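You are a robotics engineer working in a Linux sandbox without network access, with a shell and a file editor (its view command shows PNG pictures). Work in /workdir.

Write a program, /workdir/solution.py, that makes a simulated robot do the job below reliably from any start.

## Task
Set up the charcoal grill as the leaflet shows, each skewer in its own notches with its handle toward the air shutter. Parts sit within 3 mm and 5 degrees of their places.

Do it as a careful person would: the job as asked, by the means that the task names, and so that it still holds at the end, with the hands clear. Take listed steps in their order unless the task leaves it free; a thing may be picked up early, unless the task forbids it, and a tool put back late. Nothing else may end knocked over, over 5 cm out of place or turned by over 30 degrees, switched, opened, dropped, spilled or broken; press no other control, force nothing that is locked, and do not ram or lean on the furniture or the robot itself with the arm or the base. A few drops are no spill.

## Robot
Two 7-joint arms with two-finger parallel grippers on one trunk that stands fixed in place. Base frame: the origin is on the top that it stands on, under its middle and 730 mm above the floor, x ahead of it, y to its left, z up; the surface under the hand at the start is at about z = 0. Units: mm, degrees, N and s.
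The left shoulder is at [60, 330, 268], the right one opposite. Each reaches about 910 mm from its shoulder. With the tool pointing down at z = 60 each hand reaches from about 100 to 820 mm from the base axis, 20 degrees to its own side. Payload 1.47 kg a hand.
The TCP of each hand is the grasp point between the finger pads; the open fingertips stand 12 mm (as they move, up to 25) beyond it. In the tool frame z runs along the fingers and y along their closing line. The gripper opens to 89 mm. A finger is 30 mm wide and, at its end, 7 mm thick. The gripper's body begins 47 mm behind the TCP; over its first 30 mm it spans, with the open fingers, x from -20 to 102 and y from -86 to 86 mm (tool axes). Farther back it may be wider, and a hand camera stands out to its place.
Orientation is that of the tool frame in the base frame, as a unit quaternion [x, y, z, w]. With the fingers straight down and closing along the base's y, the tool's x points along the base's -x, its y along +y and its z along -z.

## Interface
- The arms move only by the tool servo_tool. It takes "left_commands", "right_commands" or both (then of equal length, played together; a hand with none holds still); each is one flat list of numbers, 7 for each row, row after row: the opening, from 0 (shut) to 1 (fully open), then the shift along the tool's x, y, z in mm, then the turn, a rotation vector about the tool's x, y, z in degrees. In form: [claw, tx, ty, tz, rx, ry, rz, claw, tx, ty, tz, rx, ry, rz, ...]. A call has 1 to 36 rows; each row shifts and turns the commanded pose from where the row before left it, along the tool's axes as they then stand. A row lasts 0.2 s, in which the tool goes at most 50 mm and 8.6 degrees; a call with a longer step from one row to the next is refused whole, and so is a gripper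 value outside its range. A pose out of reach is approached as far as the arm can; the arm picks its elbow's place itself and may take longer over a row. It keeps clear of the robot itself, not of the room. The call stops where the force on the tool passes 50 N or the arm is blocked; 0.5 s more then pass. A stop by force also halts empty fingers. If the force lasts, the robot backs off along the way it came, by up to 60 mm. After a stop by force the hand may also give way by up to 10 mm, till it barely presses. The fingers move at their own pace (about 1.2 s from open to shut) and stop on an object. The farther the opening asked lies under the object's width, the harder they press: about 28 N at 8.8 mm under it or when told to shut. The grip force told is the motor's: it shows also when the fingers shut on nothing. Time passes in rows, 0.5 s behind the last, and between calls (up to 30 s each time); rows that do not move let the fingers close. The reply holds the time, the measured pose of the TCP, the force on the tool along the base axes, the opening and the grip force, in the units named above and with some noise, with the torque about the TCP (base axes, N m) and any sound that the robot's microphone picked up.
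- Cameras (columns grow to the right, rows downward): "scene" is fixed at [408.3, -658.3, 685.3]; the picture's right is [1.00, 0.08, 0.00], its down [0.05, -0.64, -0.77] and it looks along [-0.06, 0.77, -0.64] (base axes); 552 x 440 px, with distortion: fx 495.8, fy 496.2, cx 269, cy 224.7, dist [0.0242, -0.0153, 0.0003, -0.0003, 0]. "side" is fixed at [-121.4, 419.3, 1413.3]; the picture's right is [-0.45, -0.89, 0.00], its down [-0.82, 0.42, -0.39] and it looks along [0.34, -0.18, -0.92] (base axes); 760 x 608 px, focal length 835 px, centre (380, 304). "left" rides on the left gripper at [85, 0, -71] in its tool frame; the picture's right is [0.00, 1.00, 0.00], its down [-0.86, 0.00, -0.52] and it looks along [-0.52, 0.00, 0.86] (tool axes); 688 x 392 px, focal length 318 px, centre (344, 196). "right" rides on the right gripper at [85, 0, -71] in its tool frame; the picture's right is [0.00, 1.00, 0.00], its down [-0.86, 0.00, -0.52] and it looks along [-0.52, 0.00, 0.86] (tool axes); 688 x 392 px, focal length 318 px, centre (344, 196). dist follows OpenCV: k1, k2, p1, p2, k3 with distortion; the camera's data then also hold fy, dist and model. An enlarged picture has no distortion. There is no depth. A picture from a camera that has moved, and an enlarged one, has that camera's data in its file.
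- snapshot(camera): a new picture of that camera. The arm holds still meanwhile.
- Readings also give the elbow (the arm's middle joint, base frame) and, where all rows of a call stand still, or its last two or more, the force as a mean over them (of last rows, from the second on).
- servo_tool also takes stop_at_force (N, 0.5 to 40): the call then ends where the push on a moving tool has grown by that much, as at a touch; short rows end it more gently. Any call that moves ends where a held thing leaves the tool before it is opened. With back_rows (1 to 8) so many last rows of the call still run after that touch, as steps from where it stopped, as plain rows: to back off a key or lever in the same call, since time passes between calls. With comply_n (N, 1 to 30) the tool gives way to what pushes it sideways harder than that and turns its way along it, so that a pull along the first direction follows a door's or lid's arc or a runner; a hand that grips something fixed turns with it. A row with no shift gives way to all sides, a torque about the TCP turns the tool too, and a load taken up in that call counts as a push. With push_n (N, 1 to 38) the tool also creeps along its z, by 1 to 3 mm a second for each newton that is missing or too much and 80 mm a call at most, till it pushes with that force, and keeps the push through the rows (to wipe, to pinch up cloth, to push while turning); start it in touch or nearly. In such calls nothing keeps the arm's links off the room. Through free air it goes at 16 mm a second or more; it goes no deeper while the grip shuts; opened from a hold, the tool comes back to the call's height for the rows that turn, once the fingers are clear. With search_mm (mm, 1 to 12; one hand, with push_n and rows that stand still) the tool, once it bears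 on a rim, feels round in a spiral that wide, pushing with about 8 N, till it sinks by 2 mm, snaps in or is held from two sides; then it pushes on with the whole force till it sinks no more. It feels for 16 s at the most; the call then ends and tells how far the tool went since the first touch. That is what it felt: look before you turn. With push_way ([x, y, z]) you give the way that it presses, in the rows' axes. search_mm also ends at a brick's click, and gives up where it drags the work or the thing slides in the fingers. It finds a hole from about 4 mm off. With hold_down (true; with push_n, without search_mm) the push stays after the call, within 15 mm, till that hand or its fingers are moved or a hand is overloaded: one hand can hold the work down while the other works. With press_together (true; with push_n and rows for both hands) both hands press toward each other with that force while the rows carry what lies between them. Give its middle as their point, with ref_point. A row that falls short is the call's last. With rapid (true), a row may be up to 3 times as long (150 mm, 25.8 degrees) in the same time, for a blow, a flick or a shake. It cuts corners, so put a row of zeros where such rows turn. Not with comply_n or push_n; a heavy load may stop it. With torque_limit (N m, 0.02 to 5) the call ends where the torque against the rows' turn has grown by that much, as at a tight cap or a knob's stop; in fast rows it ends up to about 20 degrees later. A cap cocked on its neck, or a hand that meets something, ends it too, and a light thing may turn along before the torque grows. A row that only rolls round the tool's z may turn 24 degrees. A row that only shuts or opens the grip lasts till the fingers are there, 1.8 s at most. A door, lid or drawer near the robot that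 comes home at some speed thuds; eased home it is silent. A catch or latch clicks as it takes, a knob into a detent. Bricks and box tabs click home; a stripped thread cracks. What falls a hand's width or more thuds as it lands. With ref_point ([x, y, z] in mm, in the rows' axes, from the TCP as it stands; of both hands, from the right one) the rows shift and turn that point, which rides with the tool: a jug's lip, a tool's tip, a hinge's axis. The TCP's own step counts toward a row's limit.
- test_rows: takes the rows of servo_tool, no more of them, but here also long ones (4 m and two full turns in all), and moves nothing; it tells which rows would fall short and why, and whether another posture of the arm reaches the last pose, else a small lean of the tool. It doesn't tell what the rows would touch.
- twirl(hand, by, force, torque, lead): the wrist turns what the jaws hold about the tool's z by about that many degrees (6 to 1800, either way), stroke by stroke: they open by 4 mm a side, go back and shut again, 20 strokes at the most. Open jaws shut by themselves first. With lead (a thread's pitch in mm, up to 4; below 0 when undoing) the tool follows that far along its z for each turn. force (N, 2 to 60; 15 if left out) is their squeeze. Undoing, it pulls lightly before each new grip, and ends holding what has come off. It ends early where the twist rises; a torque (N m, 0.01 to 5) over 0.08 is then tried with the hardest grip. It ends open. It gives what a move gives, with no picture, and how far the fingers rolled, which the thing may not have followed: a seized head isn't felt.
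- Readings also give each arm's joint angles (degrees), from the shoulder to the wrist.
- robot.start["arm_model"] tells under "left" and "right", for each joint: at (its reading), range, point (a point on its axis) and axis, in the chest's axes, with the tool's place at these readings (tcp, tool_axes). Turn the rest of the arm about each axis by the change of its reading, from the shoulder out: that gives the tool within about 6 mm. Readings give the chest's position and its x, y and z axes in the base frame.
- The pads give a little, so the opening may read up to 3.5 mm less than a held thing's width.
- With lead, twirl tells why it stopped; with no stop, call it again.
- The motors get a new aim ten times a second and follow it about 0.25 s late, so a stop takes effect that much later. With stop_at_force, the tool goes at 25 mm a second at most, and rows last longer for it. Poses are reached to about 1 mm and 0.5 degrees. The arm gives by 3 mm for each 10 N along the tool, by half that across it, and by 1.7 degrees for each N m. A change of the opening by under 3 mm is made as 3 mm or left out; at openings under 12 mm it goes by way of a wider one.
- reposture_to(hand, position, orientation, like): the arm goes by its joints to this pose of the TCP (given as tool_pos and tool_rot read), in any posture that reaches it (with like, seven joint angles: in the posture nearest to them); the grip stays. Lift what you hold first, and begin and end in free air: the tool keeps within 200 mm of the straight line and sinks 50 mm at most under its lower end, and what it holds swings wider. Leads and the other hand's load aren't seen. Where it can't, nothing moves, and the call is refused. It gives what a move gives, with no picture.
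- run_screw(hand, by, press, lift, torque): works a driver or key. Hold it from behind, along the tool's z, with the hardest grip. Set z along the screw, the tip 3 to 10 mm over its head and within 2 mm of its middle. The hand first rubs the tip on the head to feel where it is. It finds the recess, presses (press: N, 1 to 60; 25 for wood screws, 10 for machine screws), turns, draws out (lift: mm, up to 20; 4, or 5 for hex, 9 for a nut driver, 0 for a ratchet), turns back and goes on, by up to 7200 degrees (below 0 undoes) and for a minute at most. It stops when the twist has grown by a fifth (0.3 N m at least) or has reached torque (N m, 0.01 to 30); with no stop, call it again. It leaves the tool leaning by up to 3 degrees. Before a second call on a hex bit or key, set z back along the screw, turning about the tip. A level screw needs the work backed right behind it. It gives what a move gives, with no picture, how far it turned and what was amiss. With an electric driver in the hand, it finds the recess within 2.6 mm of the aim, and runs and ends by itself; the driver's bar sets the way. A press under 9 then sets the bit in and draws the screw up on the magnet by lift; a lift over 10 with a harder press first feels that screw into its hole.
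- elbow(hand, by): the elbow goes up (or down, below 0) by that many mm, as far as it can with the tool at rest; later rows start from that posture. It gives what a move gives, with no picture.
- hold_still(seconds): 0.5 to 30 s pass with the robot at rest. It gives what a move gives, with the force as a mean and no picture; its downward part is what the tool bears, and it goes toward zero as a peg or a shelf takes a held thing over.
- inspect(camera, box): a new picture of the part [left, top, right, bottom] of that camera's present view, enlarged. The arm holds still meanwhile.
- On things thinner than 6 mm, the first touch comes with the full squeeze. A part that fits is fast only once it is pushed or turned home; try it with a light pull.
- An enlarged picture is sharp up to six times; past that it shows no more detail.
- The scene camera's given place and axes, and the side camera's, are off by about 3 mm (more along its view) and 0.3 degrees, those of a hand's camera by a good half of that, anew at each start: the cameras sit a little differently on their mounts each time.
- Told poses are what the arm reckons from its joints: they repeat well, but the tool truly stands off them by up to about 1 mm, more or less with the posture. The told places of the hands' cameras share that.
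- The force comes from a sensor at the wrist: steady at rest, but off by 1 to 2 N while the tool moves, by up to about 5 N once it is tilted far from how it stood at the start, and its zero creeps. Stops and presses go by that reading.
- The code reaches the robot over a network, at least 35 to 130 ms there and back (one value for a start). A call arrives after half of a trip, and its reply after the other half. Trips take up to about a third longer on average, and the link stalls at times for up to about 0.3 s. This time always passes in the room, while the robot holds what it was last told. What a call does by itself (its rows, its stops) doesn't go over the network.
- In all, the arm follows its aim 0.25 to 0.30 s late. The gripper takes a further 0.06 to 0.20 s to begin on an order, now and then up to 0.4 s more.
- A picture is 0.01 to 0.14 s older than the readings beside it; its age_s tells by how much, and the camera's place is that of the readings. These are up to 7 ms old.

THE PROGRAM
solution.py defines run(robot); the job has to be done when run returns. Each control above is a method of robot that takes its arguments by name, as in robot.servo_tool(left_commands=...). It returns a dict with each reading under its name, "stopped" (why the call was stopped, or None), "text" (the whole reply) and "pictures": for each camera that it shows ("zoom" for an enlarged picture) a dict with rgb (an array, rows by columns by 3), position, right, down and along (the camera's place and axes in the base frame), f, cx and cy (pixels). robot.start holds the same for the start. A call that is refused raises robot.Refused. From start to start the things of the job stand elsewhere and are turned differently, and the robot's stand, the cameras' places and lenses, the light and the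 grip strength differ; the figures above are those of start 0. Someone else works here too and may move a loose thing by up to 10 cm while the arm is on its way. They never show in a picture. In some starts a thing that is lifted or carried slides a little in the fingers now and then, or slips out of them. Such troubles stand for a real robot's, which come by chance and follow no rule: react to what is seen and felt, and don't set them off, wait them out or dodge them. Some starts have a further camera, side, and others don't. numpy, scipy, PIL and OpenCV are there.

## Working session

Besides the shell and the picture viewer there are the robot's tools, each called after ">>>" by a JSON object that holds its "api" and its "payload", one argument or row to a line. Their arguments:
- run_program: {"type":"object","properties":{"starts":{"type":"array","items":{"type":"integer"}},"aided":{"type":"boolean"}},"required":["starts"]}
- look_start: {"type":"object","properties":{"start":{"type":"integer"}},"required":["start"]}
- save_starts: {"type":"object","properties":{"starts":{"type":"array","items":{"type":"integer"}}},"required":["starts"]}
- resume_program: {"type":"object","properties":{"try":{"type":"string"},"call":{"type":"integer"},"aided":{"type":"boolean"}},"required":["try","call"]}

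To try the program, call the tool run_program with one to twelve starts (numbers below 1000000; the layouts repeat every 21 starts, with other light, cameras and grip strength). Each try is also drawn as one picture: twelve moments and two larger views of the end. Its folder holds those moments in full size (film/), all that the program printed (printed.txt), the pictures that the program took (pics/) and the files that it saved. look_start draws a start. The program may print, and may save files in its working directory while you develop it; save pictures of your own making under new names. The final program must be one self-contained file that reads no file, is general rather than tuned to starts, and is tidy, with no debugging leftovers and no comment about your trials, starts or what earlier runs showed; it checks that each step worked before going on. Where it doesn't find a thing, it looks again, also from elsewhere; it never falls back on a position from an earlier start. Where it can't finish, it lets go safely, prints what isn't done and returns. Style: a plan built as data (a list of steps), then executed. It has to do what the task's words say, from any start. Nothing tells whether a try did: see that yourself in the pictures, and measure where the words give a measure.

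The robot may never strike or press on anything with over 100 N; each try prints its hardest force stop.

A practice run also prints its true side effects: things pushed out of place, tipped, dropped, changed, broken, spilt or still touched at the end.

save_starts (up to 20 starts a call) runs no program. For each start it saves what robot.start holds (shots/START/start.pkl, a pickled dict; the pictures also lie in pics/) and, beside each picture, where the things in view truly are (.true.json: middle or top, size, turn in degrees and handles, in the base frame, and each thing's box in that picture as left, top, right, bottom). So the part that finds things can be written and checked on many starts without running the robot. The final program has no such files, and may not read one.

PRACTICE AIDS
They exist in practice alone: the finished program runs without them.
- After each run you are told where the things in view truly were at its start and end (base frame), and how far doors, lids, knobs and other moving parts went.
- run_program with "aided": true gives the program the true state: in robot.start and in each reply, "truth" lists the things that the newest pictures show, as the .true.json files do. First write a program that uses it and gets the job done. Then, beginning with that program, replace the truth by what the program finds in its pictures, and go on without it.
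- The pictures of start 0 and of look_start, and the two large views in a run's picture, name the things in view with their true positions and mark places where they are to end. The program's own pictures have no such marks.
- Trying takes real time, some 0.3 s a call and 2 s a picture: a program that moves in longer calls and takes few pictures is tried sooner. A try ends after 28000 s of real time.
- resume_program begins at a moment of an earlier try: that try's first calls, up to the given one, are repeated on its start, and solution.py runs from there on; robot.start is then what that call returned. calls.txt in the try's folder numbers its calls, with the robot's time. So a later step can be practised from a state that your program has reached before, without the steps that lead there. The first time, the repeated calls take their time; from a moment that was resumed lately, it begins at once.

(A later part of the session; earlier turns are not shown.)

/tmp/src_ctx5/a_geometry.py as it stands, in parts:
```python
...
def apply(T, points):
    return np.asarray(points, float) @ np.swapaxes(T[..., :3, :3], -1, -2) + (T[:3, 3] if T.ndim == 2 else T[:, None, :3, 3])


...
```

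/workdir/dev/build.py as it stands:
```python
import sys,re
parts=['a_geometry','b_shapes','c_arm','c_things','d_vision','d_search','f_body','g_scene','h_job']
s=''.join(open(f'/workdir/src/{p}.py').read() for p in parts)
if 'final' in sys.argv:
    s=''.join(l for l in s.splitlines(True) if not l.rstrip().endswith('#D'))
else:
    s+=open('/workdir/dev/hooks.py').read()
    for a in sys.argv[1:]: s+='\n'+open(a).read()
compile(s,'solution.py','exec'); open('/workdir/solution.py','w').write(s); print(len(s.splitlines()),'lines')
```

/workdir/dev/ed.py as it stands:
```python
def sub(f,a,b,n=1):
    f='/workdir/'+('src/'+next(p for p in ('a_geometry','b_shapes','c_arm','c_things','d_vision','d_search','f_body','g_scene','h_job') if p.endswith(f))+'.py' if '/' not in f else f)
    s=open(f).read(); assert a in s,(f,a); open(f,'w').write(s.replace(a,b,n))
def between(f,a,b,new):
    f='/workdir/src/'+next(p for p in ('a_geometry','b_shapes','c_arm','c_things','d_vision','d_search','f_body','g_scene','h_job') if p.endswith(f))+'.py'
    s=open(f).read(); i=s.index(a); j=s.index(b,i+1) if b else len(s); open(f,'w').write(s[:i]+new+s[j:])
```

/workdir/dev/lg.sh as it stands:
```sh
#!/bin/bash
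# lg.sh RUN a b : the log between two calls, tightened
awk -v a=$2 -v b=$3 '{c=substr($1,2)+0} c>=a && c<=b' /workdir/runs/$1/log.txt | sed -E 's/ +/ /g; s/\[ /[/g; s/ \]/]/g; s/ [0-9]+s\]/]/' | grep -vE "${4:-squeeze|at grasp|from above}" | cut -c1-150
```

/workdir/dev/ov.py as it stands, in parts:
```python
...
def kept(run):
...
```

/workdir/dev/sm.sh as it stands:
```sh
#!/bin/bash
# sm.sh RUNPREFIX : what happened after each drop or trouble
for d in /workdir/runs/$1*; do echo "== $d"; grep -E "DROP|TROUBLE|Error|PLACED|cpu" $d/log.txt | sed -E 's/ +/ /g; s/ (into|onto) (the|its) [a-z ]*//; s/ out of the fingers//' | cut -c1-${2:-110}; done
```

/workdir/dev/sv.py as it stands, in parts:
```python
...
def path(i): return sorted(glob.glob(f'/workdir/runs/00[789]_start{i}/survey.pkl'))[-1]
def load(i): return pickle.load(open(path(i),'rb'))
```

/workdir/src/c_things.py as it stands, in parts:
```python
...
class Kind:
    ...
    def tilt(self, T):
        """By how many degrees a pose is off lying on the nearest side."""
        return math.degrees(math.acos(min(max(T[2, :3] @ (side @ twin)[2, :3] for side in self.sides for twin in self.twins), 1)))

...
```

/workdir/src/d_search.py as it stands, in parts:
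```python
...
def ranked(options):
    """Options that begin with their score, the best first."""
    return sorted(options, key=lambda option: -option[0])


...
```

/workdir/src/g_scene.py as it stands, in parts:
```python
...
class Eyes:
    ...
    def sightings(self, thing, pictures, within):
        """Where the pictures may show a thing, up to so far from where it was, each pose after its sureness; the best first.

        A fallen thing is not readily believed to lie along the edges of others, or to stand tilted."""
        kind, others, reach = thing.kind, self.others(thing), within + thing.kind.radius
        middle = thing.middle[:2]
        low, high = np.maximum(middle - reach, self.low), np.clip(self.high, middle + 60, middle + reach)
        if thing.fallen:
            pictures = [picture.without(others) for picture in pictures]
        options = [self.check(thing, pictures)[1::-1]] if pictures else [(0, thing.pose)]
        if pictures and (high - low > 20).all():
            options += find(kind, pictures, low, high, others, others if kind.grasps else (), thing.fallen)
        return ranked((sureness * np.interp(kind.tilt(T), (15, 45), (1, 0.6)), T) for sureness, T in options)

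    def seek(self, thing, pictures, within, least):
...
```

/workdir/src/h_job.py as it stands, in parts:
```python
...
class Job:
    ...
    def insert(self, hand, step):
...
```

```bash
cd /workdir; for s in 7 9 16 20; do echo == $s; cut -c1-120 runs/049_start$s/log.txt; done
```

```text
== 7
[56 89s] table -464.0 836.0 714.0
[56 89s] seen grill [247.5 190.5   0.6] -98.9 up [0. 0. 1.] 0.23
[56 89s] seen leaflet [454.2 492.1   5.5] -90.2 up [-0.    0.87  0.5 ] 0.21
[56 89s] seen rail holder [357.1 517.5   0.4] 99.3 up [ 0. -0.  1.] 0.17
[56 89s] seen shutter stand [394.7 -35.2   0.9] 90.0 up [0. 0. 1.] 0.39
[56 89s] seen plate [ 232.2 -159.     0.1] 86.6 up [0. 0. 1.] 0.36
[56 89s] seen grate [145.5 517.3  -0.3] 63.1 up [-0.   -0.02  1.  ] 0.28
[56 89s] seen pepper skewer [ 176.5 -219.7   23.4] 91.3 up [0.   0.01 1.  ] 0.29
[56 89s] seen chicken skewer [242.4 -82.7  23.2] -78.9 up [0.   0.01 1.  ] 0.28
[56 89s] seen meatball skewer [477.9 165.7  14.5] -74.1 up [-0.  0.  1.] 0.3
[56 89s] seen rail [381.  521.7  10.2] 99.3 up [ 0. -0.  1.] 0.25
[56 89s] seen rail [333.9 513.4   9.8] 99.2 up [0. 0. 1.] 0.23
[56 89s] seen charcoal stick [ 449.1 -132.5   15.1] 117.9 up [-0.  0.  1.] 0.41
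[56 89s] seen charcoal stick [490.  -53.9  14.6] 106.2 up [-0.    0.01  1.  ] 0.34
[56 89s] seen air shutter [519.8 -27.1   2.8] -158.1 up [-0.02  0.95  0.3 ] 0.23
[68 140s] seen grill [247.  191.7   0.3] -98.8 up [0. 0. 1.] 0.27
[68 140s] cpu 50.92
== 9
[58 99s] table -512.0 788.0 714.0
[58 99s] seen grill [280.6 183.9   0.3] -1.0 up [-0. -0.  1.] 0.19
[58 99s] seen leaflet [485.9 305.8   5.5] -91.3 up [-0.    0.87  0.5 ] 0.19
[58 99s] seen rail holder [362.3 426.8   0.8] 100.9 up [ 0. -0.  1.] 0.2
[58 99s] seen shutter stand [394.4 -85.    0.8] 89.6 up [-0.  0.  1.] 0.35
[58 99s] seen plate [ 240.2 -194.5    0.4] 106.7 up [-0. -0.  1.] 0.26
[58 99s] seen grate [210.1 491.2  -0.1] 92.1 up [ 0. -0.  1.] 0.26
[58 99s] seen pepper skewer [572.6 -37.3  12.2] 77.7 up [0. 0. 1.] 0.29
[58 99s] seen chicken skewer [ 297.3 -283.2   23.6] -139.9 up [0. 0. 1.] 0.22
[58 99s] seen meatball skewer [ 220.8 -130.4   22.4] -73.2 up [ 0.   -0.04  1.  ] 0.18
[58 99s] seen rail [339.2 421.2  10.8] 100.9 up [0. 0. 1.] 0.24
[58 99s] seen rail [114.3 539.9  -0.2] 89.9 up [-0.  0.  1.] 0.09
[58 99s] seen charcoal stick [459.9  44.1  13.6] 119.5 up [-0.  0.  1.] 0.3
[58 99s] seen charcoal stick [ 429.3 -326.7   12.3] 34.2 up [-0.  0.  1.] 0.28
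[58 99s] seen air shutter [112.5  60.3   2.5] 43.9 up [0.02 0.96 0.29] 0.27
[69 144s] seen rail [114.6 540.6   0.5] 90.0 up [-0.  0.  1.] 0.13
[81 183s] seen rail [114.6 540.5   0.7] 90.1 up [0. 0. 1.] 0.13
[134 311s] seen rail [505.5 251.8  41.1] 80.0 up [ 0.25 -0.97  0.04] 0.0
[145 330s] seen rail [ 305.8 -173.3    6. ] 106.5 up [0.01 0.4  0.92] 0.06
[153 362s] refused
[161 378s] seen rail [ 169.7 -191.3    9.4] -73.2 up [-0.   -1.    0.06] 0.03
[169 406s] seen grill [280.9 184.7   0.3] -0.8 up [ 0. -0.  1.] 0.21
[169 406s] cpu 201.4
== 16
[55 88s] table -812.0 488.0 782.0
[55 88s] seen grill [ 295.9 -177.6   -0. ] -94.7 up [-0.  0.  1.] 0.24
[55 88s] seen leaflet [539.3  89.    4.4] -92.2 up [-0.    0.87  0.5 ] 0.29
[55 88s] seen rail holder [375.2 149.9  -0.7] 90.2 up [-0. -0.  1.] 0.32
[55 88s] seen shutter stand [ 445.7 -385.1   -0.3] 89.3 up [-0. -0.  1.] 0.31
[55 88s] seen plate [ 295.6 -460.2   -0.3] 89.9 up [0. 0. 1.] 0.21
[55 88s] seen grate [153.4 144.8  -0. ] 164.8 up [ 0.01 -0.01  1.  ] 0.3
[55 88s] seen pepper skewer [ 265.6 -596.4   17.1] -135.6 up [ 0.   -0.09  1.  ] 0.19
[55 88s] seen chicken skewer [ 162.  -448.7   13.3] -96.7 up [0. 0. 1.] 0.15
[55 88s] seen meatball skewer [ 258.4 -370.1   21.6] 89.9 up [0.   0.02 1.  ] 0.16
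[55 88s] seen rail [469.6  26.6  -2.4] 88.1 up [ 0.   -0.01  1.  ] 0.19
[55 88s] seen rail [ 130.3 -160.8   -3.5] 96.3 up [-0.    0.01  1.  ] 0.13
[55 88s] seen charcoal stick [ 629.3 -301.8   13.7] 172.1 up [ 0.   -0.01  1.  ] 0.28
[55 88s] seen charcoal stick [ 499.7 -523.3   12.4] 48.4 up [0. 0. 1.] 0.22
[55 88s] seen air shutter [ 560.7 -169.     2.7] -52.1 up [0.   0.96 0.29] 0.25
[66 137s] seen rail [ 132.3 -159.6   -0.2] 96.5 up [-0.    0.01  1.  ] 0.25
[77 156s] seen grill [ 295.2 -178.1    0. ] -94.6 up [-0.  0.  1.] 0.27
[77 156s] cpu 55.04
== 20
[57 94s] table -512.0 788.0 762.0
[57 94s] seen grill [335.1 151.2   1.4] 89.4 up [-0. -0.  1.] 0.22
[57 94s] seen leaflet [495.6 461.2   5.2] -90.8 up [-0.    0.87  0.5 ] 0.33
[57 94s] seen rail holder [354.8 448.    1.5] 91.7 up [0. 0. 1.] 0.17
[57 94s] seen shutter stand [443.9 -85.6   0.7] 90.1 up [-0. -0.  1.] 0.38
[57 94s] seen plate [ 263.6 -199.5    0.2] 61.7 up [0. 0. 1.] 0.36
[57 94s] seen grate [193.7 497.    3.6] 97.3 up [-0.01 -0.    1.  ] 0.27
[57 94s] seen pepper skewer [ 203.6 -331.    14.3] -146.0 up [0. 0. 1.] 0.2
[57 94s] seen chicken skewer [ 212.8 -167.1   23.9] -102.2 up [-0.    0.02  1.  ] 0.24
[57 94s] seen meatball skewer [ 543.6 -155.8   16.1] -172.6 up [-0.   -0.02  1.  ] 0.29
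[57 94s] seen rail [380.  445.6  16.2] 91.7 up [ 0. -0.  1.] 0.21
[57 94s] seen rail [332.5 448.6  16.1] 91.8 up [0. 0. 1.] 0.21
[57 94s] seen charcoal stick [ 442.1 -339.2   15.4] 12.3 up [0.   0.01 1.  ] 0.34
[57 94s] seen charcoal stick [ 456.6 -194.4   14.8] 172.6 up [ 0. -0.  1.] 0.32
[57 94s] seen air shutter [155.7 155.6   4.6] 167.9 up [-0.01  0.96  0.29] 0.28
[68 144s] seen grill [334.9 151.9   0.5] 89.5 up [0. 0. 1.] 0.24
[68 144s] cpu 51.75
```

```bash
cd /workdir; cat dev/ov.py; python3 - <<'EOF'
import pickle
f=open('/workdir/runs/049_start9/kept.pkl','rb')
try:
    while 1: d=pickle.load(f); print(d['call'],d['hand'],d['tool'][:3,3].round(), end=' | ')
except EOFError: pass
EOF
```

```text
from lib import *
import glob
KIND={n:k for n,k,_ in SCENE}
def kept(run):
    f=open(f'/workdir/runs/{run}/kept.pkl','rb'); out=[]
    while True:
        try: out.append(pickle.load(f))
        except EOFError: break
    files=sorted(x for x in glob.glob(f'/workdir/runs/{run}/pics/*.png') if not x.split('/')[-1].startswith('000'))
    files.sort(key=lambda x:int(x.split('/')[-1].split('_')[0]))
    for e,x in zip(out,files[max(len(files)-len(out),0):]): e['file']=x
    for e in out:
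        if e['table'] is None: e['table'],e['mount']=next(((o['table'],o['mount']) for o in out if o['hand']==e['hand'] and o['table'] is not None),(None,CAMERA))
    return out
def pic(e):
    rgb=cv2.imread(e['file'])[:,:,::-1].copy(); p=Picture(dict(rgb=rgb,f=317.7,cx=344,cy=196),e['tool'],e['opening'],e['mount']); p.rgb=rgb
    if e['table'] is not None: p.balance(e['table'])
    return p
def things(e): return [Thing(n,KIND[n],T,s) for n,T,s in e['things']]
def draw(e,on=True,zoom=1):
    p=pic(e); th=things(e); im=(255*(p.rgb[:,:,::-1]/255.)**.7).astype(np.uint8)
    if zoom!=1: im=cv2.resize(im,None,fx=zoom,fy=zoom,interpolation=cv2.INTER_CUBIC)
    for t in th if on else ():
        tr=Traces(p,t.kind.shape,t.pose,solids(o for o in th if o is not t),2)
        if not len(tr.index): continue
        _,v,w=tr.nearest(.4); P=(tr.pixels+.5)*zoom-.5
        for a,n,vv in zip(P,tr.normals,v):
            tt=n[::-1]*[1,-1]*1.2; cv2.line(im,tuple(((a-tt)*16).astype(int)),tuple(((a+tt)*16).astype(int)),(0,255,0) if vv>.2 else (0,0,255),1,cv2.LINE_AA,4)
    cv2.putText(im,str(e['call']),(3,14),0,.5,(0,0,255),1); return im
if __name__=='__main__':
    ims=[]
    for a in sys.argv[1:]:
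        if '_' in a: K=kept(a)
        else: ims.append(draw(min(K,key=lambda e:abs(e['call']-int(a.rstrip('n')))),not a.endswith('n')))
    mont(ims,'v/a.png',2)
10 left [384. -60. 415.] | 14 left [384. 239. 416.] | 18 left [364. 530. 415.] | 22 left [276. 560. 415.] | 26 left [286. 130. 415.] | 35 right [385.  59. 415.] | 39 right [ 384. -240.  415.] | 43 right [ 364. -530.  416.] | 47 right [ 276. -560.  415.] | 51 right [ 286. -130.  416.] | 54 right [494. -86. 353.] | 58 right [ 494. -278.  353.] | 66 left [176. 504. 194.] | 69 left [151. 602. 193.] | 72 left [231. 607. 284.] | 75 left [ -3. 607. 283.] | 78 left [176. 576. 194.] | 81 left [ 80. 602. 194.] | 87 left [385. -59. 416.] | 91 left [384. 240. 415.] | 95 left [364. 530. 416.] | 99 left [276. 560. 415.] | 103 left [286. 130. 415.] | 113 right [384.  59. 416.] | 117 right [ 384. -240.  416.] | 121 right [ 364. -530.  415.] | 125 right [ 276. -560.  415.] | 129 right [ 286. -130.  415.] | 142 right [ 344. -163.  191.] | 145 right [ 310. -227.  207.] | 156 left [ 207. -221.  216.] | 161 left [ 255. -265.  190.] | 165 left [351. 181. 222.] | 169 left [278. 182. 237.] | 
```

```bash
cd /workdir; dev/py dev/ov.py 049_start9 66n 69n 78n 81n 78 81
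```

```text
(no output)
```

View /workdir/v/a.png

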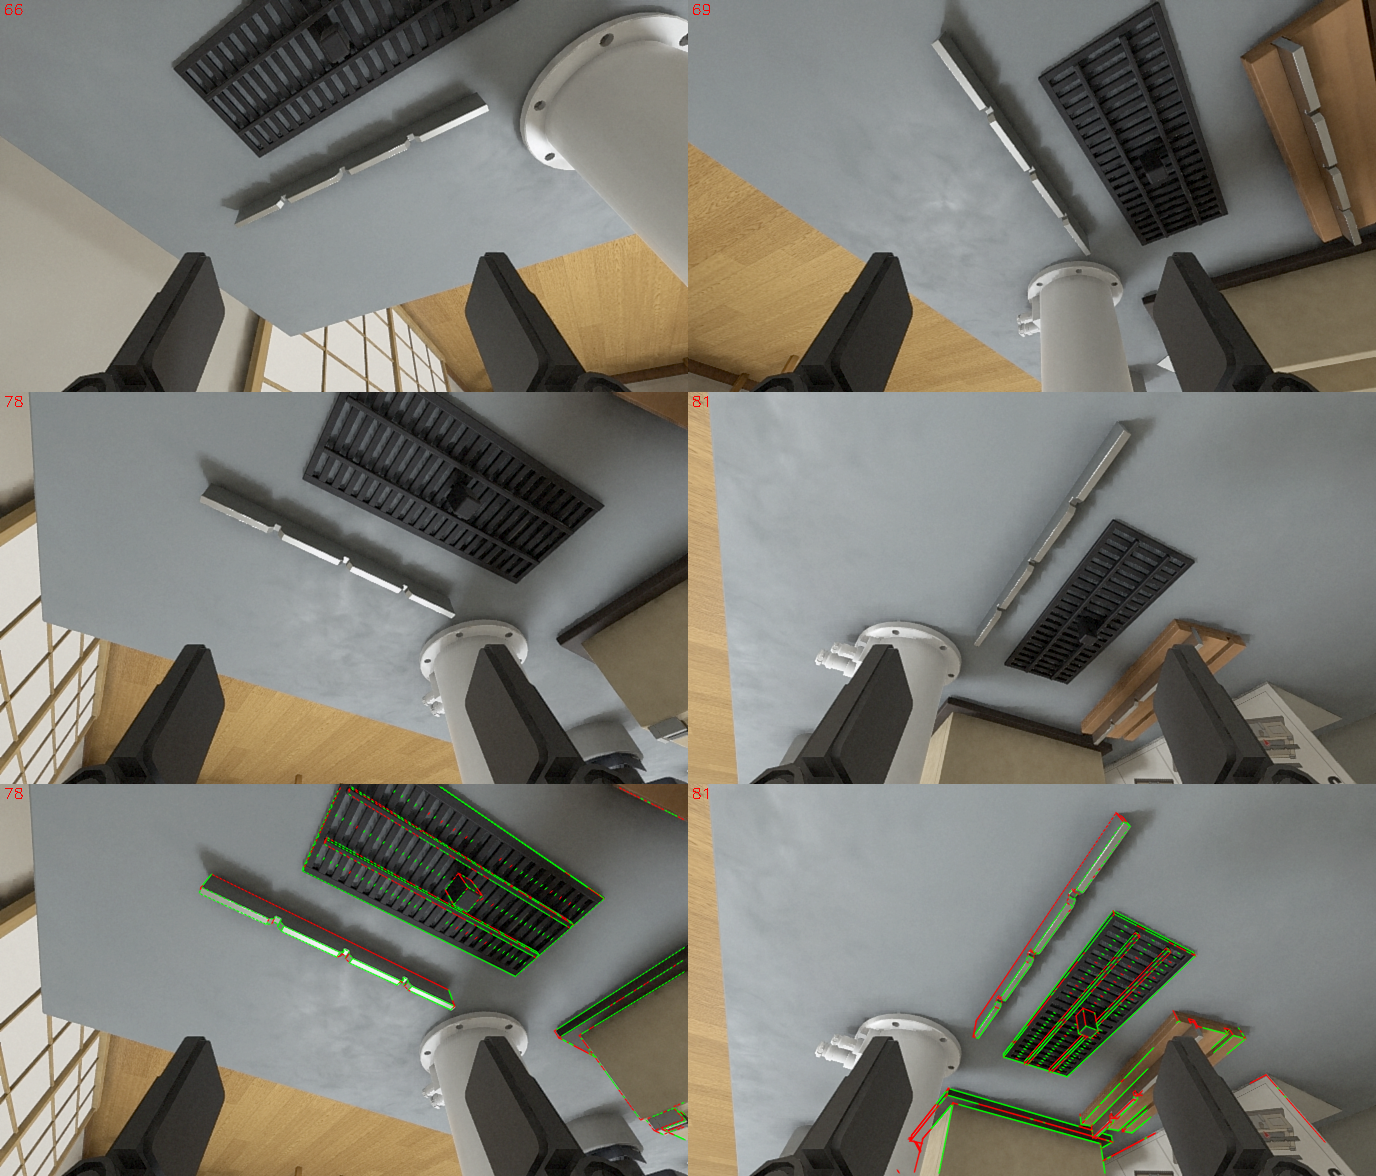

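```bash
cd /workdir; for d in runs/0[3-4]*; do [ -f $d/log.txt ] && awk -v d=$(basename $d) '/seen rail \[/{ if ($NF<0.16 && $NF>0.06) print d, $0}' $d/log.txt; done | sed -E 's/ +/ /g' | cut -c1-120 | tail -n 60
```

```text
030_start9 [746 1311s] seen rail [ 718.8 -369.3 3.4] 89.8 up [-0. -0. 1.] 0.08
030_start9 [794 1392s] seen rail [ 718.8 -369.3 3.4] 89.8 up [-0. -0. 1.] 0.15
030_start9 [801 1410s] seen rail [ 720.1 -362.4 2.5] 89.8 up [-0. -0. 1.] 0.12
030_start9 [807 1419s] seen rail [ 311.9 -189. 17.4] 106.9 up [-0. 0.01 1. ] 0.09
030_start9 [820 1440s] seen rail [719.5 2.1 1.5] 90.9 up [ 0. -0. 1.] 0.08
030_start9 [833 1468s] seen rail [ 719.8 -294.6 2. ] 90.3 up [-0. -0. 1.] 0.15
030_start9 [840 1481s] seen rail [ 718.8 -369.3 3.4] 89.8 up [-0. -0. 1.] 0.15
030_start9 [847 1492s] seen rail [ 718.8 -369.3 3.4] 89.8 up [-0. -0. 1.] 0.08
030_start9 [895 1573s] seen rail [ 718.8 -369.3 3.4] 89.8 up [-0. -0. 1.] 0.15
030_start9 [906 1596s] seen rail [115.1 540.6 2.4] 90.1 up [-0. 0. 1.] 0.15
030_start9 [917 1618s] seen rail [ 719.7 -369.3 3.5] 89.9 up [-0. -0. 1.] 0.13
030_start9 [923 1626s] seen rail [ 319. -205.1 3. ] 106.6 up [-0. -0. 1.] 0.08
030_start9 [929 1633s] seen rail [ 300.2 -137.6 6.5] 106.8 up [ 0. -0. 1.] 0.12
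030_start9 [936 1648s] seen rail [ 718.8 -369.3 3.4] 89.8 up [-0. -0. 1.] 0.13
030_start9 [943 1659s] seen rail [ 718.8 -369.3 3.4] 89.8 up [-0. -0. 1.] 0.09
030_start9 [997 1757s] seen rail [ 720.2 -298.1 2. ] 90.2 up [-0. -0. 1.] 0.15
030_start9 [1004 1769s] seen rail [ 719.8 -369.5 3.5] 90.2 up [-0. -0. 1.] 0.13
030_start9 [1016 1787s] seen rail [719.8 16.9 1.2] 90.4 up [ 0. -0.01 1. ] 0.08
030_start9 [1025 1802s] seen rail [114.5 542.1 1.5] 90.1 up [-0. 0. 1.] 0.14
030_start9 [1036 1822s] seen rail [ 718.8 -369.3 3.4] 89.8 up [-0. -0. 1.] 0.14
030_start9 [1043 1834s] seen rail [ 718.8 -369.3 3.4] 89.8 up [-0. -0. 1.] 0.13
030_start9 [1099 1934s] seen rail [ 719.7 -369.5 3.5] 90.1 up [-0. -0. 1.] 0.14
030_start9 [1106 1948s] seen rail [ 720.6 -161.5 1.5] 90.1 up [ 0. -0.01 1. ] 0.14
030_start9 [1118 1968s] seen rail [ 315.8 -194.9 3.9] 106.5 up [-0. -0. 1.] 0.07
030_start9 [1126 1984s] seen rail [ 718.8 -369.3 3.4] 89.8 up [-0. -0. 1.] 0.14
030_start9 [1133 1996s] seen rail [ 718.8 -369.3 3.4] 89.8 up [-0. -0. 1.] 0.13
030_start9 [1182 2080s] seen rail [ 718.8 -369.3 3.4] 89.8 up [-0. -0. 1.] 0.12
030_start9 [1195 2109s] seen rail [719.8 14.7 1.2] 90.5 up [ 0. -0. 1.] 0.08
030_start9 [1208 2135s] seen rail [ 720.7 -374.1 1.7] 90.1 up [-0. -0.01 1. ] 0.15
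030_start9 [1217 2150s] seen rail [115.4 541.3 1.8] 90.1 up [-0. -0. 1.] 0.08
030_start9 [1228 2169s] seen rail [ 311. -200.4 6.9] 106.5 up [-0. -0. 1.] 0.09
030_start9 [1236 2185s] seen rail [ 718.8 -369.3 3.4] 89.8 up [-0. -0. 1.] 0.14
030_start9 [1243 2198s] seen rail [ 718.8 -369.3 3.4] 89.8 up [-0. -0. 1.] 0.14
030_start9 [1292 2279s] seen rail [ 718.8 -369.3 3.4] 89.8 up [-0. -0. 1.] 0.12
030_start9 [1299 2298s] seen rail [ 720.2 -369. 3.6] 89.9 up [-0. -0. 1.] 0.14
030_start9 [1305 2307s] seen rail [ 305.9 -168.4 18. ] 106.9 up [0. 0.01 1. ] 0.1
030_start9 [1324 2335s] seen rail [114.2 541.5 0.2] 90.1 up [-0. 0. 1.] 0.14
030_start9 [1335 2357s] seen rail [ 718.8 -369.3 3.4] 89.8 up [-0. -0. 1.] 0.13
030_start9 [1342 2368s] seen rail [ 718.8 -369.3 3.4] 89.8 up [-0. -0. 1.] 0.14
030_start9 [1391 2451s] seen rail [ 718.8 -369.3 3.4] 89.8 up [-0. -0. 1.] 0.12
030_start9 [1398 2470s] seen rail [ 719.7 -368.5 3.4] 89.9 up [-0. -0. 1.] 0.13
030_start9 [1404 2479s] seen rail [ 315.7 -194.6 4. ] 106.7 up [-0. -0. 1.] 0.08
030_start9 [1415 2497s] seen rail [114.4 540.6 1.2] 90.2 up [-0. 0. 1.] 0.14
030_start9 [1426 2515s] seen rail [ 298.7 -138. 3.7] 106.8 up [ 0. -0. 1.] 0.1
030_start9 [1434 2531s] seen rail [ 718.8 -369.3 3.4] 89.8 up [-0. -0. 1.] 0.13
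030_start9 [1441 2543s] seen rail [ 718.8 -369.3 3.4] 89.8 up [-0. -0. 1.] 0.13
030_start9 [1489 2625s] seen rail [ 718.8 -369.3 3.4] 89.8 up [-0. -0. 1.] 0.14
030_start9 [1496 2644s] seen rail [ 719.8 -368.4 3.4] 90.0 up [-0. -0.01 1. ] 0.14
030_start9 [1506 2665s] seen rail [ 720.8 -128.5 1.6] 90.1 up [-0. -0.01 1. ] 0.12
030_start9 [1517 2682s] seen rail [114.7 540.8 0.9] 90.1 up [-0. -0. 1.] 0.14
043_start29 [760 1378s] seen rail [354.2 261.2 4.3] -88.8 up [ 0. -1. -0.04] 0.15
043_start29 [902 1779s] seen rail [378.4 261.6 5.3] 91.1 up [-0.01 -1. 0.02] 0.14
043_start29 [974 2023s] seen rail [353.5 237.6 3.9] -88.7 up [ 0. -1. -0.08] 0.15
043_start29 [1003 2142s] seen rail [353.6 237.8 6. ] -88.9 up [ 0. -0.98 -0.17] 0.14
043_start29 [1068 2310s] seen rail [379.6 206.5 0.5] 91.1 up [-0. -0.11 0.99] 0.13
044_start29 [763 1383s] seen rail [353.8 261.7 3.9] -88.7 up [ 0. -1. -0.04] 0.14
049_start16 [55 88s] seen rail [ 130.3 -160.8 -3.5] 96.3 up [-0. 0.01 1. ] 0.13
049_start9 [58 99s] seen rail [114.3 539.9 -0.2] 89.9 up [-0. 0. 1.] 0.09
049_start9 [69 144s] seen rail [114.6 540.6 0.5] 90.0 up [-0. 0. 1.] 0.13
049_start9 [81 183s] seen rail [114.6 540.5 0.7] 90.1 up [0. 0. 1.] 0.13
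```

```bash
cd /workdir; cat > /tmp/e1.py <<'EOF'
import sys; sys.path.insert(0,'/workdir/dev')
from ed import *
sub('scene', """        A fallen thing is not readily believed to lie along the edges of others, or to stand tilted.\"\"\"""",
 """        A fallen thing is not readily believed to lie along the edges of others or to stand tilted, and never to lie in the wall.\"\"\"""")
sub('scene', """        return ranked((sureness * np.interp(kind.tilt(T), (15, 45), (1, 0.6)), T) for sureness, T in options)
""", """        return ranked((sureness * np.interp(kind.tilt(T), (15, 45), (1, 0.6)) * (apply(T, kind.shape.middle)[0] < self.high[0] + 56), T)
                      for sureness, T in options)
""")
EOF
python3 /tmp/e1.py; python3 dev/build.py
```

```text
2094 lines
```

>>> {"api": "run_program", "payload": {
  "starts": [106,107,133,135]
}}

```text
start 106: the program ran to its end; ended at 1009 s after 598 calls; force stops 0; side effects: none; picture: runs/050_start106/film.png
truly, at the start (base frame, mm): clay table grill middle [324.0, 239.0, 62.0], turned -97.0 degrees; iron fire grate middle [82.0, 538.0, 16.0], turned 112.0 degrees; air shutter middle [544.0, 183.0, 4.0], turned 26.0 degrees; notched rail middle [342.0, 572.0, 20.0], turned -97.0 degrees; charcoal stick middle [349.0, -217.0, 13.0], turned -86.0 degrees; notched rail middle [390.0, 566.0, 20.0], turned -97.0 degrees; charcoal stick middle [442.0, -72.0, 13.0], turned 157.0 degrees; chicken skewer middle [191.0, -92.0, 21.0], turned -106.0 degrees; pepper skewer middle [187.0, -230.0, 17.0], turned 23.0 degrees; meatball skewer middle [205.0, 1.0, 21.0], turned -116.0 degrees; shutter stand middle [445.0, 15.0, 20.0], turned -90.0 degrees; leaflet middle [606.0, 492.0, 133.0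], turned -88.0 degrees; skewer plate middle [204.0, -95.0, 5.0], turned -106.0 degrees; rail holder middle [366.0, 569.0, 9.0], turned -97.0 degrees
truly, at the end (base frame, mm): clay table grill middle [324.0, 239.0, 62.0], turned -97.0 degrees; iron fire grate middle [329.0, 239.0, 82.0], turned 83.0 degrees; air shutter middle [246.0, 248.0, 60.0], turned -97.0 degrees; notched rail middle [270.0, 245.0, 124.0], turned -97.0 degrees; charcoal stick middle [320.0, 178.0, 84.0], turned -97.0 degrees; notched rail middle [385.0, 232.0, 124.0], turned -97.0 degrees; charcoal stick middle [335.0, 300.0, 84.0], turned 83.0 degrees; chicken skewer middle [322.0, 305.0, 129.0], turned -97.0 degrees; pepper skewer middle [313.0, 240.0, 129.0], turned -97.0 degrees; meatball skewer middle [306.0, 175.0, 129.0], turned -97.0 degrees; shutter stand middle [445.0, 15.0, 20.0], turned -90.0 degrees; leaflet middle [606.0, 492.0, 133.0], turned -88.0 degrees
The grill is set up.

start 107: the program ran to its end; ended at 1107 s after 637 calls; force stops 0; side effects: none; picture: runs/050_start107/film.png
truly, at the start (base frame, mm): clay table grill middle [249.0, 237.0, 62.0], turned -77.0 degrees; iron fire grate middle [100.0, 587.0, 16.0], turned -48.0 degrees; air shutter middle [415.0, 130.0, 4.0], turned -174.0 degrees; notched rail middle [322.0, 566.0, 20.0], turned -81.0 degrees; charcoal stick middle [509.0, 122.0, 13.0], turned -62.0 degrees; notched rail middle [463.0, 461.0, 12.0], turned -83.0 degrees; charcoal stick middle [414.0, -90.0, 13.0], turned 72.0 degrees; chicken skewer middle [181.0, -155.0, 21.0], turned -118.0 degrees; pepper skewer middle [634.0, 15.0, 13.0], turned 148.0 degrees; meatball skewer middle [496.0, 217.0, 13.0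], turned 92.0 degrees; shutter stand middle [445.0, 15.0, 20.0], turned -90.0 degrees; skewer plate middle [261.0, -76.0, 5.0], turned -98.0 degrees; leaflet middle [620.0, 526.0, 133.0], turned -90.0 degrees; rail holder middle [346.0, 570.0, 9.0], turned -81.0 degrees
truly, at the end (base frame, mm): clay table grill middle [249.0, 237.0, 62.0], turned -77.0 degrees; iron fire grate middle [255.0, 238.0, 82.0], turned -77.0 degrees; air shutter middle [173.0, 219.0, 60.0], turned -77.0 degrees; notched rail middle [197.0, 224.0, 124.0], turned 103.0 degrees; charcoal stick middle [239.0, 297.0, 84.0], turned 103.0 degrees; notched rail middle [310.0, 251.0, 124.0], turned -77.0 degrees; charcoal stick middle [267.0, 177.0, 84.0], turned 103.0 degrees; chicken skewer middle [227.0, 297.0, 129.0], turned -76.0 degrees; pepper skewer middle [239.0, 234.0, 129.0], turned -77.0 degrees; meatball skewer middle [254.0, 171.0, 129.0], turned -77.0 degrees; shutter stand middle [445.0, 15.0, 20.0], turned -90.0 degrees; skewer plate middle [261.0, -76.0, 5.0], turned -98.0 degrees
second charcoal stick onto the grate: the charcoal stick has been moved
The grill is set up.

start 133: the program ran to its end; ended at 995 s after 608 calls; force stops 0; side effects: none; picture: runs/050_start133/film.png
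truly, at the start (base frame, mm): clay table grill middle [244.0, 192.0, 62.0], turned -99.0 degrees; iron fire grate middle [146.0, 518.0, 16.0], turned 63.0 degrees; air shutter middle [502.0, 17.0, 4.0], turned -158.0 degrees; notched rail middle [334.0, 515.0, 20.0], turned -81.0 degrees; charcoal stick middle [449.0, -132.0, 13.0], turned 28.0 degrees; notched rail middle [382.0, 522.0, 20.0], turned -81.0 degrees; charcoal stick middle [490.0, -54.0, 13.0], turned -164.0 degrees; chicken skewer middle [229.0, -85.0, 21.0], turned -79.0 degrees; pepper skewer middle [191.0, -219.0, 21.0], turned 91.0 degrees; meatball skewer middle [465.0, 162.0, 13.0], turned -74.0 degrees; shutter stand middle [395.0, -35.0, 20.0], turned -90.0 degrees; skewer plate middle [232.0, -158.0, 5.0], turned -93.0 degrees
truly, at the end (base frame, mm): clay table grill middle [244.0, 192.0, 62.0], turned -99.0 degrees; iron fire grate middle [248.0, 192.0, 82.0], turned -99.0 degrees; air shutter middle [167.0, 205.0, 60.0], turned -99.0 degrees; notched rail middle [305.0, 182.0, 124.0], turned -99.0 degrees; charcoal stick middle [238.0, 132.0, 84.0], turned 82.0 degrees; notched rail middle [189.0, 201.0, 124.0], turned -99.0 degrees; charcoal stick middle [257.0, 251.0, 84.0], turned -99.0 degrees; chicken skewer middle [244.0, 257.0, 129.0], turned -99.0 degrees; pepper skewer middle [235.0, 193.0, 129.0], turned -99.0 degrees; meatball skewer middle [224.0, 130.0, 129.0], turned -99.0 degrees; shutter stand middle [395.0, -35.0, 20.0], turned -90.0 degrees; skewer plate middle [232.0, -158.0, 5.0], turned -93.0 degrees
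The grill is set up.

start 135: the program ran to its end; ended at 1409 s after 710 calls; force stops 0; side effects: none; picture: runs/050_start135/film.png
truly, at the start (base frame, mm): clay table grill middle [281.0, 180.0, 62.0], turned -1.0 degrees; iron fire grate middle [210.0, 492.0, 16.0], turned 92.0 degrees; air shutter middle [145.0, 26.0, 4.0], turned 44.0 degrees; notched rail middle [339.0, 423.0, 20.0], turned -79.0 degrees; charcoal stick middle [430.0, -325.0, 13.0], turned -56.0 degrees; notched rail middle [115.0, 541.0, 12.0], turned -90.0 degrees; charcoal stick middle [460.0, 45.0, 13.0], turned 29.0 degrees; chicken skewer middle [288.0, -273.0, 21.0], turned -139.0 degrees; pepper skewer middle [587.0, -39.0, 13.0], turned 78.0 degrees; meatball skewer middle [208.0, -134.0, 21.0], turned -73.0 degrees; shutter stand middle [395.0, -85.0, 20.0], turned -90.0 degrees; leaflet middle [583.0, 304.0, 133.0], turned -91.0 degrees; skewer plate middle [241.0, -194.0, 5.0], turned -73.0 degrees; rail holder middle [363.0, 428.0, 9.0], turned -79.0 degrees
truly, at the end (base frame, mm): clay table grill middle [281.0, 180.0, 62.0], turned -1.0 degrees; iron fire grate middle [281.0, 184.0, 82.0], turned -1.0 degrees; air shutter middle [280.0, 103.0, 60.0], turned -1.0 degrees; notched rail middle [282.0, 243.0, 124.0], turned -1.0 degrees; charcoal stick middle [342.0, 183.0, 84.0], turned -1.0 degrees; notched rail middle [280.0, 126.0, 124.0], turned 179.0 degrees; charcoal stick middle [220.0, 185.0, 84.0], turned -1.0 degrees; chicken skewer middle [215.0, 171.0, 129.0], turned -1.0 degrees; pepper skewer middle [281.0, 172.0, 129.0], turned -1.0 degrees; meatball skewer middle [345.0, 169.0, 129.0], turned -1.0 degrees; leaflet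 middle [583.0, 304.0, 133.0], turned -91.0 degrees; shutter stand middle [395.0, -85.0, 20.0], turned -90.0 degrees; rail holder middle [363.0, 428.0, 9.0], turned -79.0 degrees
front rail into its brackets: the rail or something beside it has been moved
The grill is set up.
```

```bash
cd /workdir; ls runs/050_start106; tail -n 3 runs/050_start106/printed.txt; dev/sm.sh 050 130; ls dev/*.py | tr '\n' ' '
```

```text
calls.txt
film
film.png
kept.pkl
landed.pkl
log.txt
pics
printed.txt
replies.txt
solution.py
The grill is set up.
== /workdir/runs/050_start106
[135 256s] PLACED air shutter[ 0.08 -0.19 -0.16 0.68 0.04 -0.42] 0.21 1.0
[177 329s] PLACED grate[ 0.3 -0.72 -0.92 0.15 0.02 0.15] 0.24 1.0
[234 428s] PLACED first charcoal stick[-0.96 0.21 1.06 0.07 -0.05 -0.05] 0.26 1.0
[292 518s] PLACED second charcoal stick[-1.12 0.61 0.38 -0.1 -0.05 0.15] 0.18 1.0
[337 592s] PLACED back rail[ 0.36 0.09 -0.06 0.46 0.08 0.09] 0.17 1.0
[382 658s] PLACED front rail[-0.27 0.58 -0.81 0.33 -0.35 -0.21] 0.15 1.0
[440 753s] PLACED chicken skewer[-0.8 0.62 -0.35 0.2 0.02 -0.01] 0.31 1.0
[531 916s] PLACED pepper skewer[ 0.67 -1.38 0.29 -0.16 0.22 0.05] 0.33 1.0
[598 1009s] PLACED meatball skewer[-0.03 -0.68 0.02 -0.14 0.01 -0.28] 0.27 1.0
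[598 1009s] cpu 112.46
== /workdir/runs/050_start107
[159 306s] PLACED air shutter[-0.14 0.47 -0.41 1.4 -0.08 -0.26] 0.22 1.0
[211 397s] PLACED grate[-0.17 -1.55 -0.46 0.07 0.11 -0.17] 0.25 1.0
[271 496s] PLACED first charcoal stick[ 0.93 0.7 0.11 0.05 -0.01 -0.09] 0.19 1.0
[301 554s] TROUBLE the charcoal stick has been moved
[365 661s] PLACED second charcoal stick[ 0.58 -0.53 0.44 0.06 -0.06 0.18] 0.24 1.0
[408 730s] PLACED back rail[ 0.22 -0.4 -0.14 -0.03 -0.26 -0.07] 0.24 1.0
[464 824s] PLACED front rail[-0.62 -0.58 -0.29 -0.36 -0.07 0.15] 0.23 1.0
[519 911s] PLACED chicken skewer[ 0.7 0.97 -0.73 0.12 0.04 0.53] 0.25 1.0
[570 992s] PLACED pepper skewer[ 0.42 -0.38 0.51 0.01 0.05 0.04] 0.37 1.0
[637 1106s] PLACED meatball skewer[ 0.41 -1.48 -0.88 -0.16 0.02 -0.09] 0.37 1.0
[637 1106s] cpu 134.96
== /workdir/runs/050_start133
[129 235s] PLACED air shutter[-0.14 -0.24 -0.07 0.81 -0.08 -0.1 ] 0.23 1.0
[204 364s] PLACED grate[-0.55 0.21 -0.31 0.29 0.11 -0.1 ] 0.3 1.0
[262 459s] PLACED first charcoal stick[ 0.29 0.76 0.45 -0. -0.2 0.21] 0.29 1.0
[319 556s] PLACED second charcoal stick[-0.1 -1.19 -0.25 0.04 0.01 0.42] 0.27 1.0
[363 622s] PLACED back rail[-0.34 0.39 -1.04 -0.04 0.13 -0.02] 0.3 1.0
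[415 705s] PLACED front rail[ 0.54 0.69 -0.67 0.4 0.19 0.01] 0.26 1.0
[480 814s] PLACED chicken skewer[ 0.52 0.1 0.65 0.14 -0.15 -0.42] 0.28 1.0
[529 889s] PLACED pepper skewer[ 0.78 -0.08 -0.59 0.3 -0. -0.34] 0.36 1.0
[608 995s] PLACED meatball skewer[-0.02 -0.84 -0.61 0.07 0.01 0.08] 0.4 1.0
[608 995s] cpu 109.98
== /workdir/runs/050_start135
[148 323s] PLACED air shutter[ 0.35 -0.69 -0.41 0.66 0.04 -0.14] 0.13 1.0
[195 402s] PLACED grate[ 0.35 -0.68 -0.63 0.44 -0.15 -0.42] 0.21 1.0
[244 486s] PLACED first charcoal stick[-0.48 -0.53 0.13 -0.08 -0.07 0.09] 0.23 1.0
[297 572s] PLACED second charcoal stick[-0.36 0.2 0.59 0.08 -0.02 -0.11] 0.19 1.0
[343 651s] PLACED back rail[-0.35 -0.19 0.44 -0.47 -0.1 -0.12] 0.25 0.98
[353 673s] TROUBLE the rail or something beside it has been moved
[512 1074s] PLACED front rail[-0.07 0.01 1.55 -0.27 0.02 -0.1 ] 0.17 1.0
[583 1201s] PLACED chicken skewer[-0.89 -0.01 -0.45 0.04 0.07 0.36] 0.34 1.0
[633 1287s] PLACED pepper skewer[-0.57 1.54 1.12 0.75 -0.02 0.29] 0.24 1.0
[710 1409s] PLACED meatball skewer[-1.19 -0.54 -1.1 0.1 0.09 0.11] 0.24 1.0
[710 1409s] cpu 376.24
dev/a.py dev/base.py dev/build.py dev/drop.py dev/ed.py dev/g1.py dev/g_fing.py dev/g_grill.py dev/g_parts.py dev/geofit.py dev/hooks.py dev/k.py dev/k0.py dev/leaf.py dev/leaf2.py dev/lib.py dev/mk_known.py dev/mont.py dev/only_survey.py dev/ov.py dev/res.py dev/rp.py dev/soft.py dev/survey_tail.py dev/sv.py dev/t0.py dev/t1.py dev/t2.py dev/t3.py dev/t4.py dev/t5.py dev/t_back.py dev/t_coal.py dev/t_edge.py dev/t_edge2.py dev/t_fall.py dev/t_far.py dev/t_find.py dev/t_hand.py dev/t_load.py dev/t_pick.py dev/t_plan.py dev/t_rank.py dev/t_sim.py dev/t_slide.py dev/t_soft.py dev/tl.py dev/tr.py dev/x1.py dev/x2.py dev/x3.py 
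```

View /workdir/runs/050_start135/film.png

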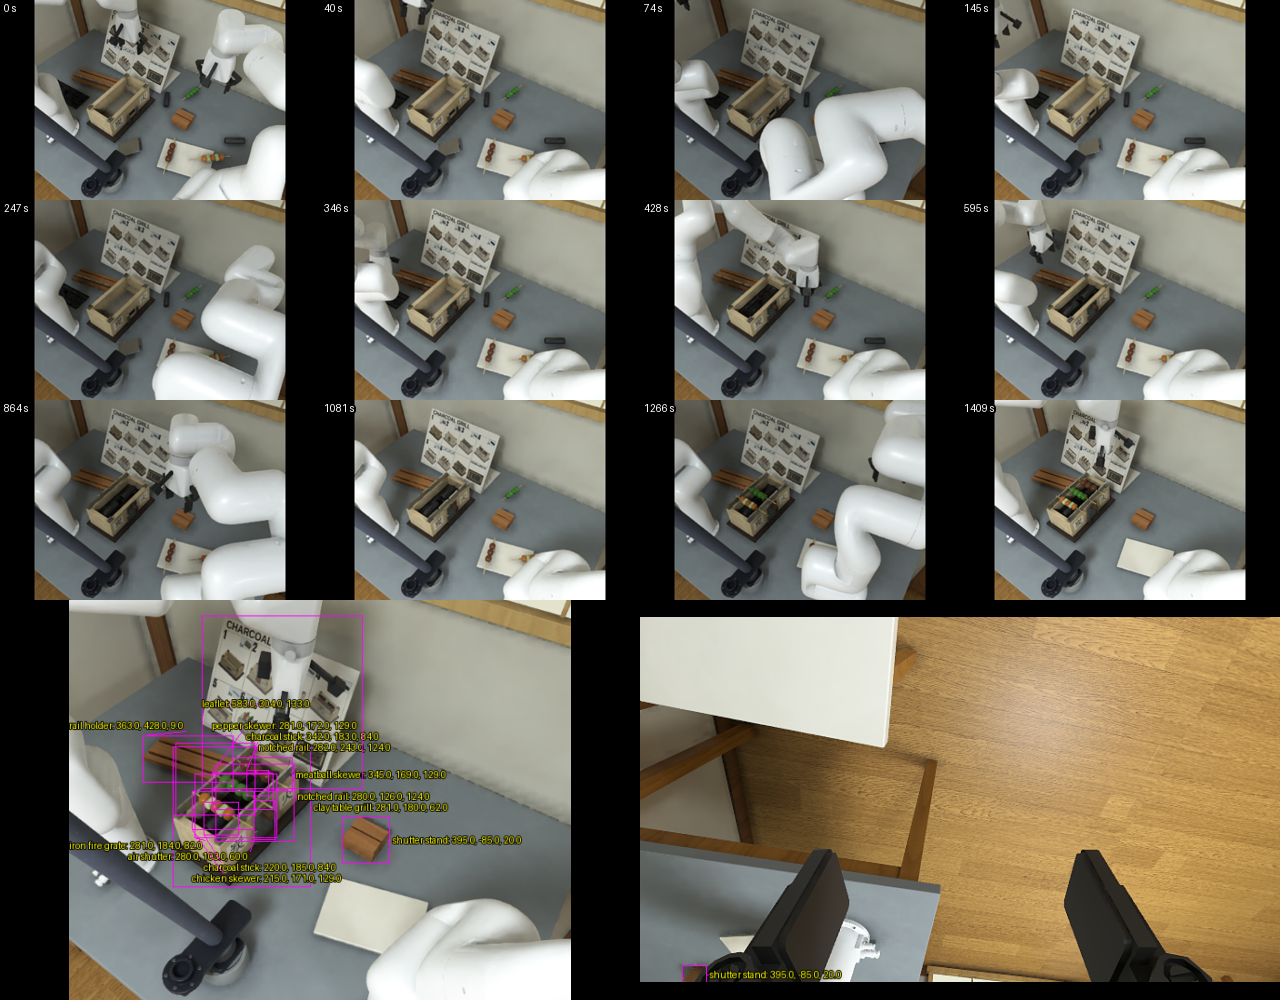

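```bash
cd /workdir; dev/lg.sh 050_start107 272 330 squeeze; echo; dev/lg.sh 050_start135 0 140 'squeeze|grill \[' | grep -E "rail|table"; dev/lg.sh 050_start135 343 512 squeeze
```

```text
[285] seen charcoal stick [414.1 -90.5 13.8] 162.1 up [0. 0. 1.] 0.33
[285] choose charcoal stick left 0 0 cost 0.4 pick [0. 0.] put [0.4 0.4]
[297] from above [-0.08 -0.6 0.03 0.01 0. 0.24]
[301] before grasp [0.09 -0.26 0.07 -0.06 -0. 0.02] 0.01
[301] TROUBLE the charcoal stick has been moved
[318] seen charcoal stick [425.4 -164.7 13.5] 164.8 up [-0. 0.01 1.] 0.29
[318] choose charcoal stick right 5 0 cost 0.4 pick [1. 0.] put [1.4 0.4]
[321] from above [0.48 -0.14 0.05 0.04 0. 0.14]
[325] before grasp [0.01 -0.16 0.03 0.11 0. 0.03] 0.3
[330] at grasp [0.23 -0.19 -0.05 -0.18 -0.19 0.19] [0.3 -0.2 -0.4]

[58] table -512.0 788.0 714.0
[58] seen rail holder [362.1 427. 1.3] 100.9 up [0. -0. 1.] 0.2
[58] seen rail [338.7 421.9 10.9] 100.9 up [-0. 0. 1.] 0.26
[58] seen rail [115.1 540.1 2.1] 90.1 up [-0. 0. 1.] 0.06
[69] seen rail [114.9 540.3 0.7] 90.0 up [-0. 0. 1.] 0.12
[81] seen rail [114.1 540.7 1.] 90.0 up [-0. 0.04 1.] 0.14
[343] PLACED back rail into its brackets [-0.35 -0.19 0.44 -0.47 -0.1 -0.12] 0.25 0.98
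[343] still air shutter into its guides [-0.06 -0.12 -1.61 0.96 -0.02 -0.03] 0.2 1.0
[343] still grate onto the ledges [0.43 -0.55 -0.64 -0.07 0.12 -0.3] 0.2 0.86
[343] still first charcoal stick onto the grate [-0.05 -0.6 0.27 0.1 -0. 0.1] 0.18 1.0
[343] still second charcoal stick onto the grate [-0.35 0.21 0.47 0.11 -0.04 -0.04] 0.24 1.0
[350] seen rail [105.7 540. 1.4] 90.1 up [-0. 0.36 0.93] 0.14
[350] choose rail left 0 0 cost 0.1 pick [0.1 inf] put [0. 0.]
[353] seen rail [112.2 540.8 0.6] 90.0 up [-0. 0.11 0.99] 0.17
[353] from above [0.86 -6.39 1.76 -15.07 -0.17 -0.14]
[353] TROUBLE the rail or something beside it has been moved
[359] seen rail [122.8 540.8 3.3] 90.1 up [-0. -0.37 0.93] 0.11
[371] seen rail [121.8 540.4 2.6] 90.1 up [0. -0.33 0.94] 0.13
[377] seen rail [113.8 540.5 0.7] 89.9 up [0. 0.04 1.] 0.13
[424] seen rail [111.7 540.4 7.2] 90.3 up [-0.01 0.23 0.97] 0.13
[431] seen rail [169.3 -188.1 11.1] -73.4 up [0. -1. -0.01] 0.05
[446] seen rail [182.1 -233. 11.] -73.3 up [0. -1. -0.06] 0.04
[460] seen rail [314.1 -194.5 4.5] 105.9 up [0.02 -0.87 0.5] 0.04
[473] choose rail left 7 0 cost 2.4 pick [1.2 inf] put [0. 0.]
[478] from above [0. 0. -0. 0. 0. -0.]
[482] before grasp [0.2 0.05 0.06 -0.01 0.01 0.05] 0.19
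[486] at grasp [-0.27 0.16 -0.08 -0.06 -0.34 -0.46] [-0.4 -0.1 0.5]
[492] in hand [-0.04 0.02 0.17] [-0.4 -0.15 -0.34] 0.16 0.16 [-0.3 -0.1 -1.9]
[497] in hand [0.01 -0.05 0.25] [-0.4 -0.15 -0.34] 0.28 0.28 [-0.3 0.2 -1.7]
[497] grill [-0.3 0.4 0.15 -0.02 -0.01 0.12] 0.16
[500] in hand [0.01 -0.07 0.25] [-0.4 -0.15 -0.34] 0.26 0.27 [-0.4 0.2 -1.7]
[500] grill [-0.23 -0.31 -0.13 -0. -0.01 -0.03] 0.16
[502] entry [-0.22 -0.04 -0.47 -0.05 0.07 -0.17] [-0.3 0.2 -1.8] [-0.03 -0.11 0.02]
[503] lowered [-0.43 0.55 -0.17 -0.05 0.07 -0.17] [-0.2 0.1 -1.9] [-0.03 -0.1 0.02]
[512] PLACED front rail into its brackets [-0.07 0.01 1.55 -0.27 0.02 -0.1] 0.17 1.0
[512] still air shutter into its guides [-0.02 -1.34 0.96 0.67 -0.05 -0.08] 0.11 1.0
[512] still grate onto the ledges [0.31 -1.33 -0.54 0.16 -0.14 -0.53] 0.19 0.82
[512] still first charcoal stick onto the grate [-1.07 -1.08 2.22 -0.17 0.15 0.13] 0.2 1.0
[512] still second charcoal stick onto the grate [-0.54 0.15 1.54 -0.11 0.05 0.08] 0.21 1.0
[512] still back rail into its brackets [-0.57 1.02 1. -0.46 0.11 -0.28] 0.15 0.95
```

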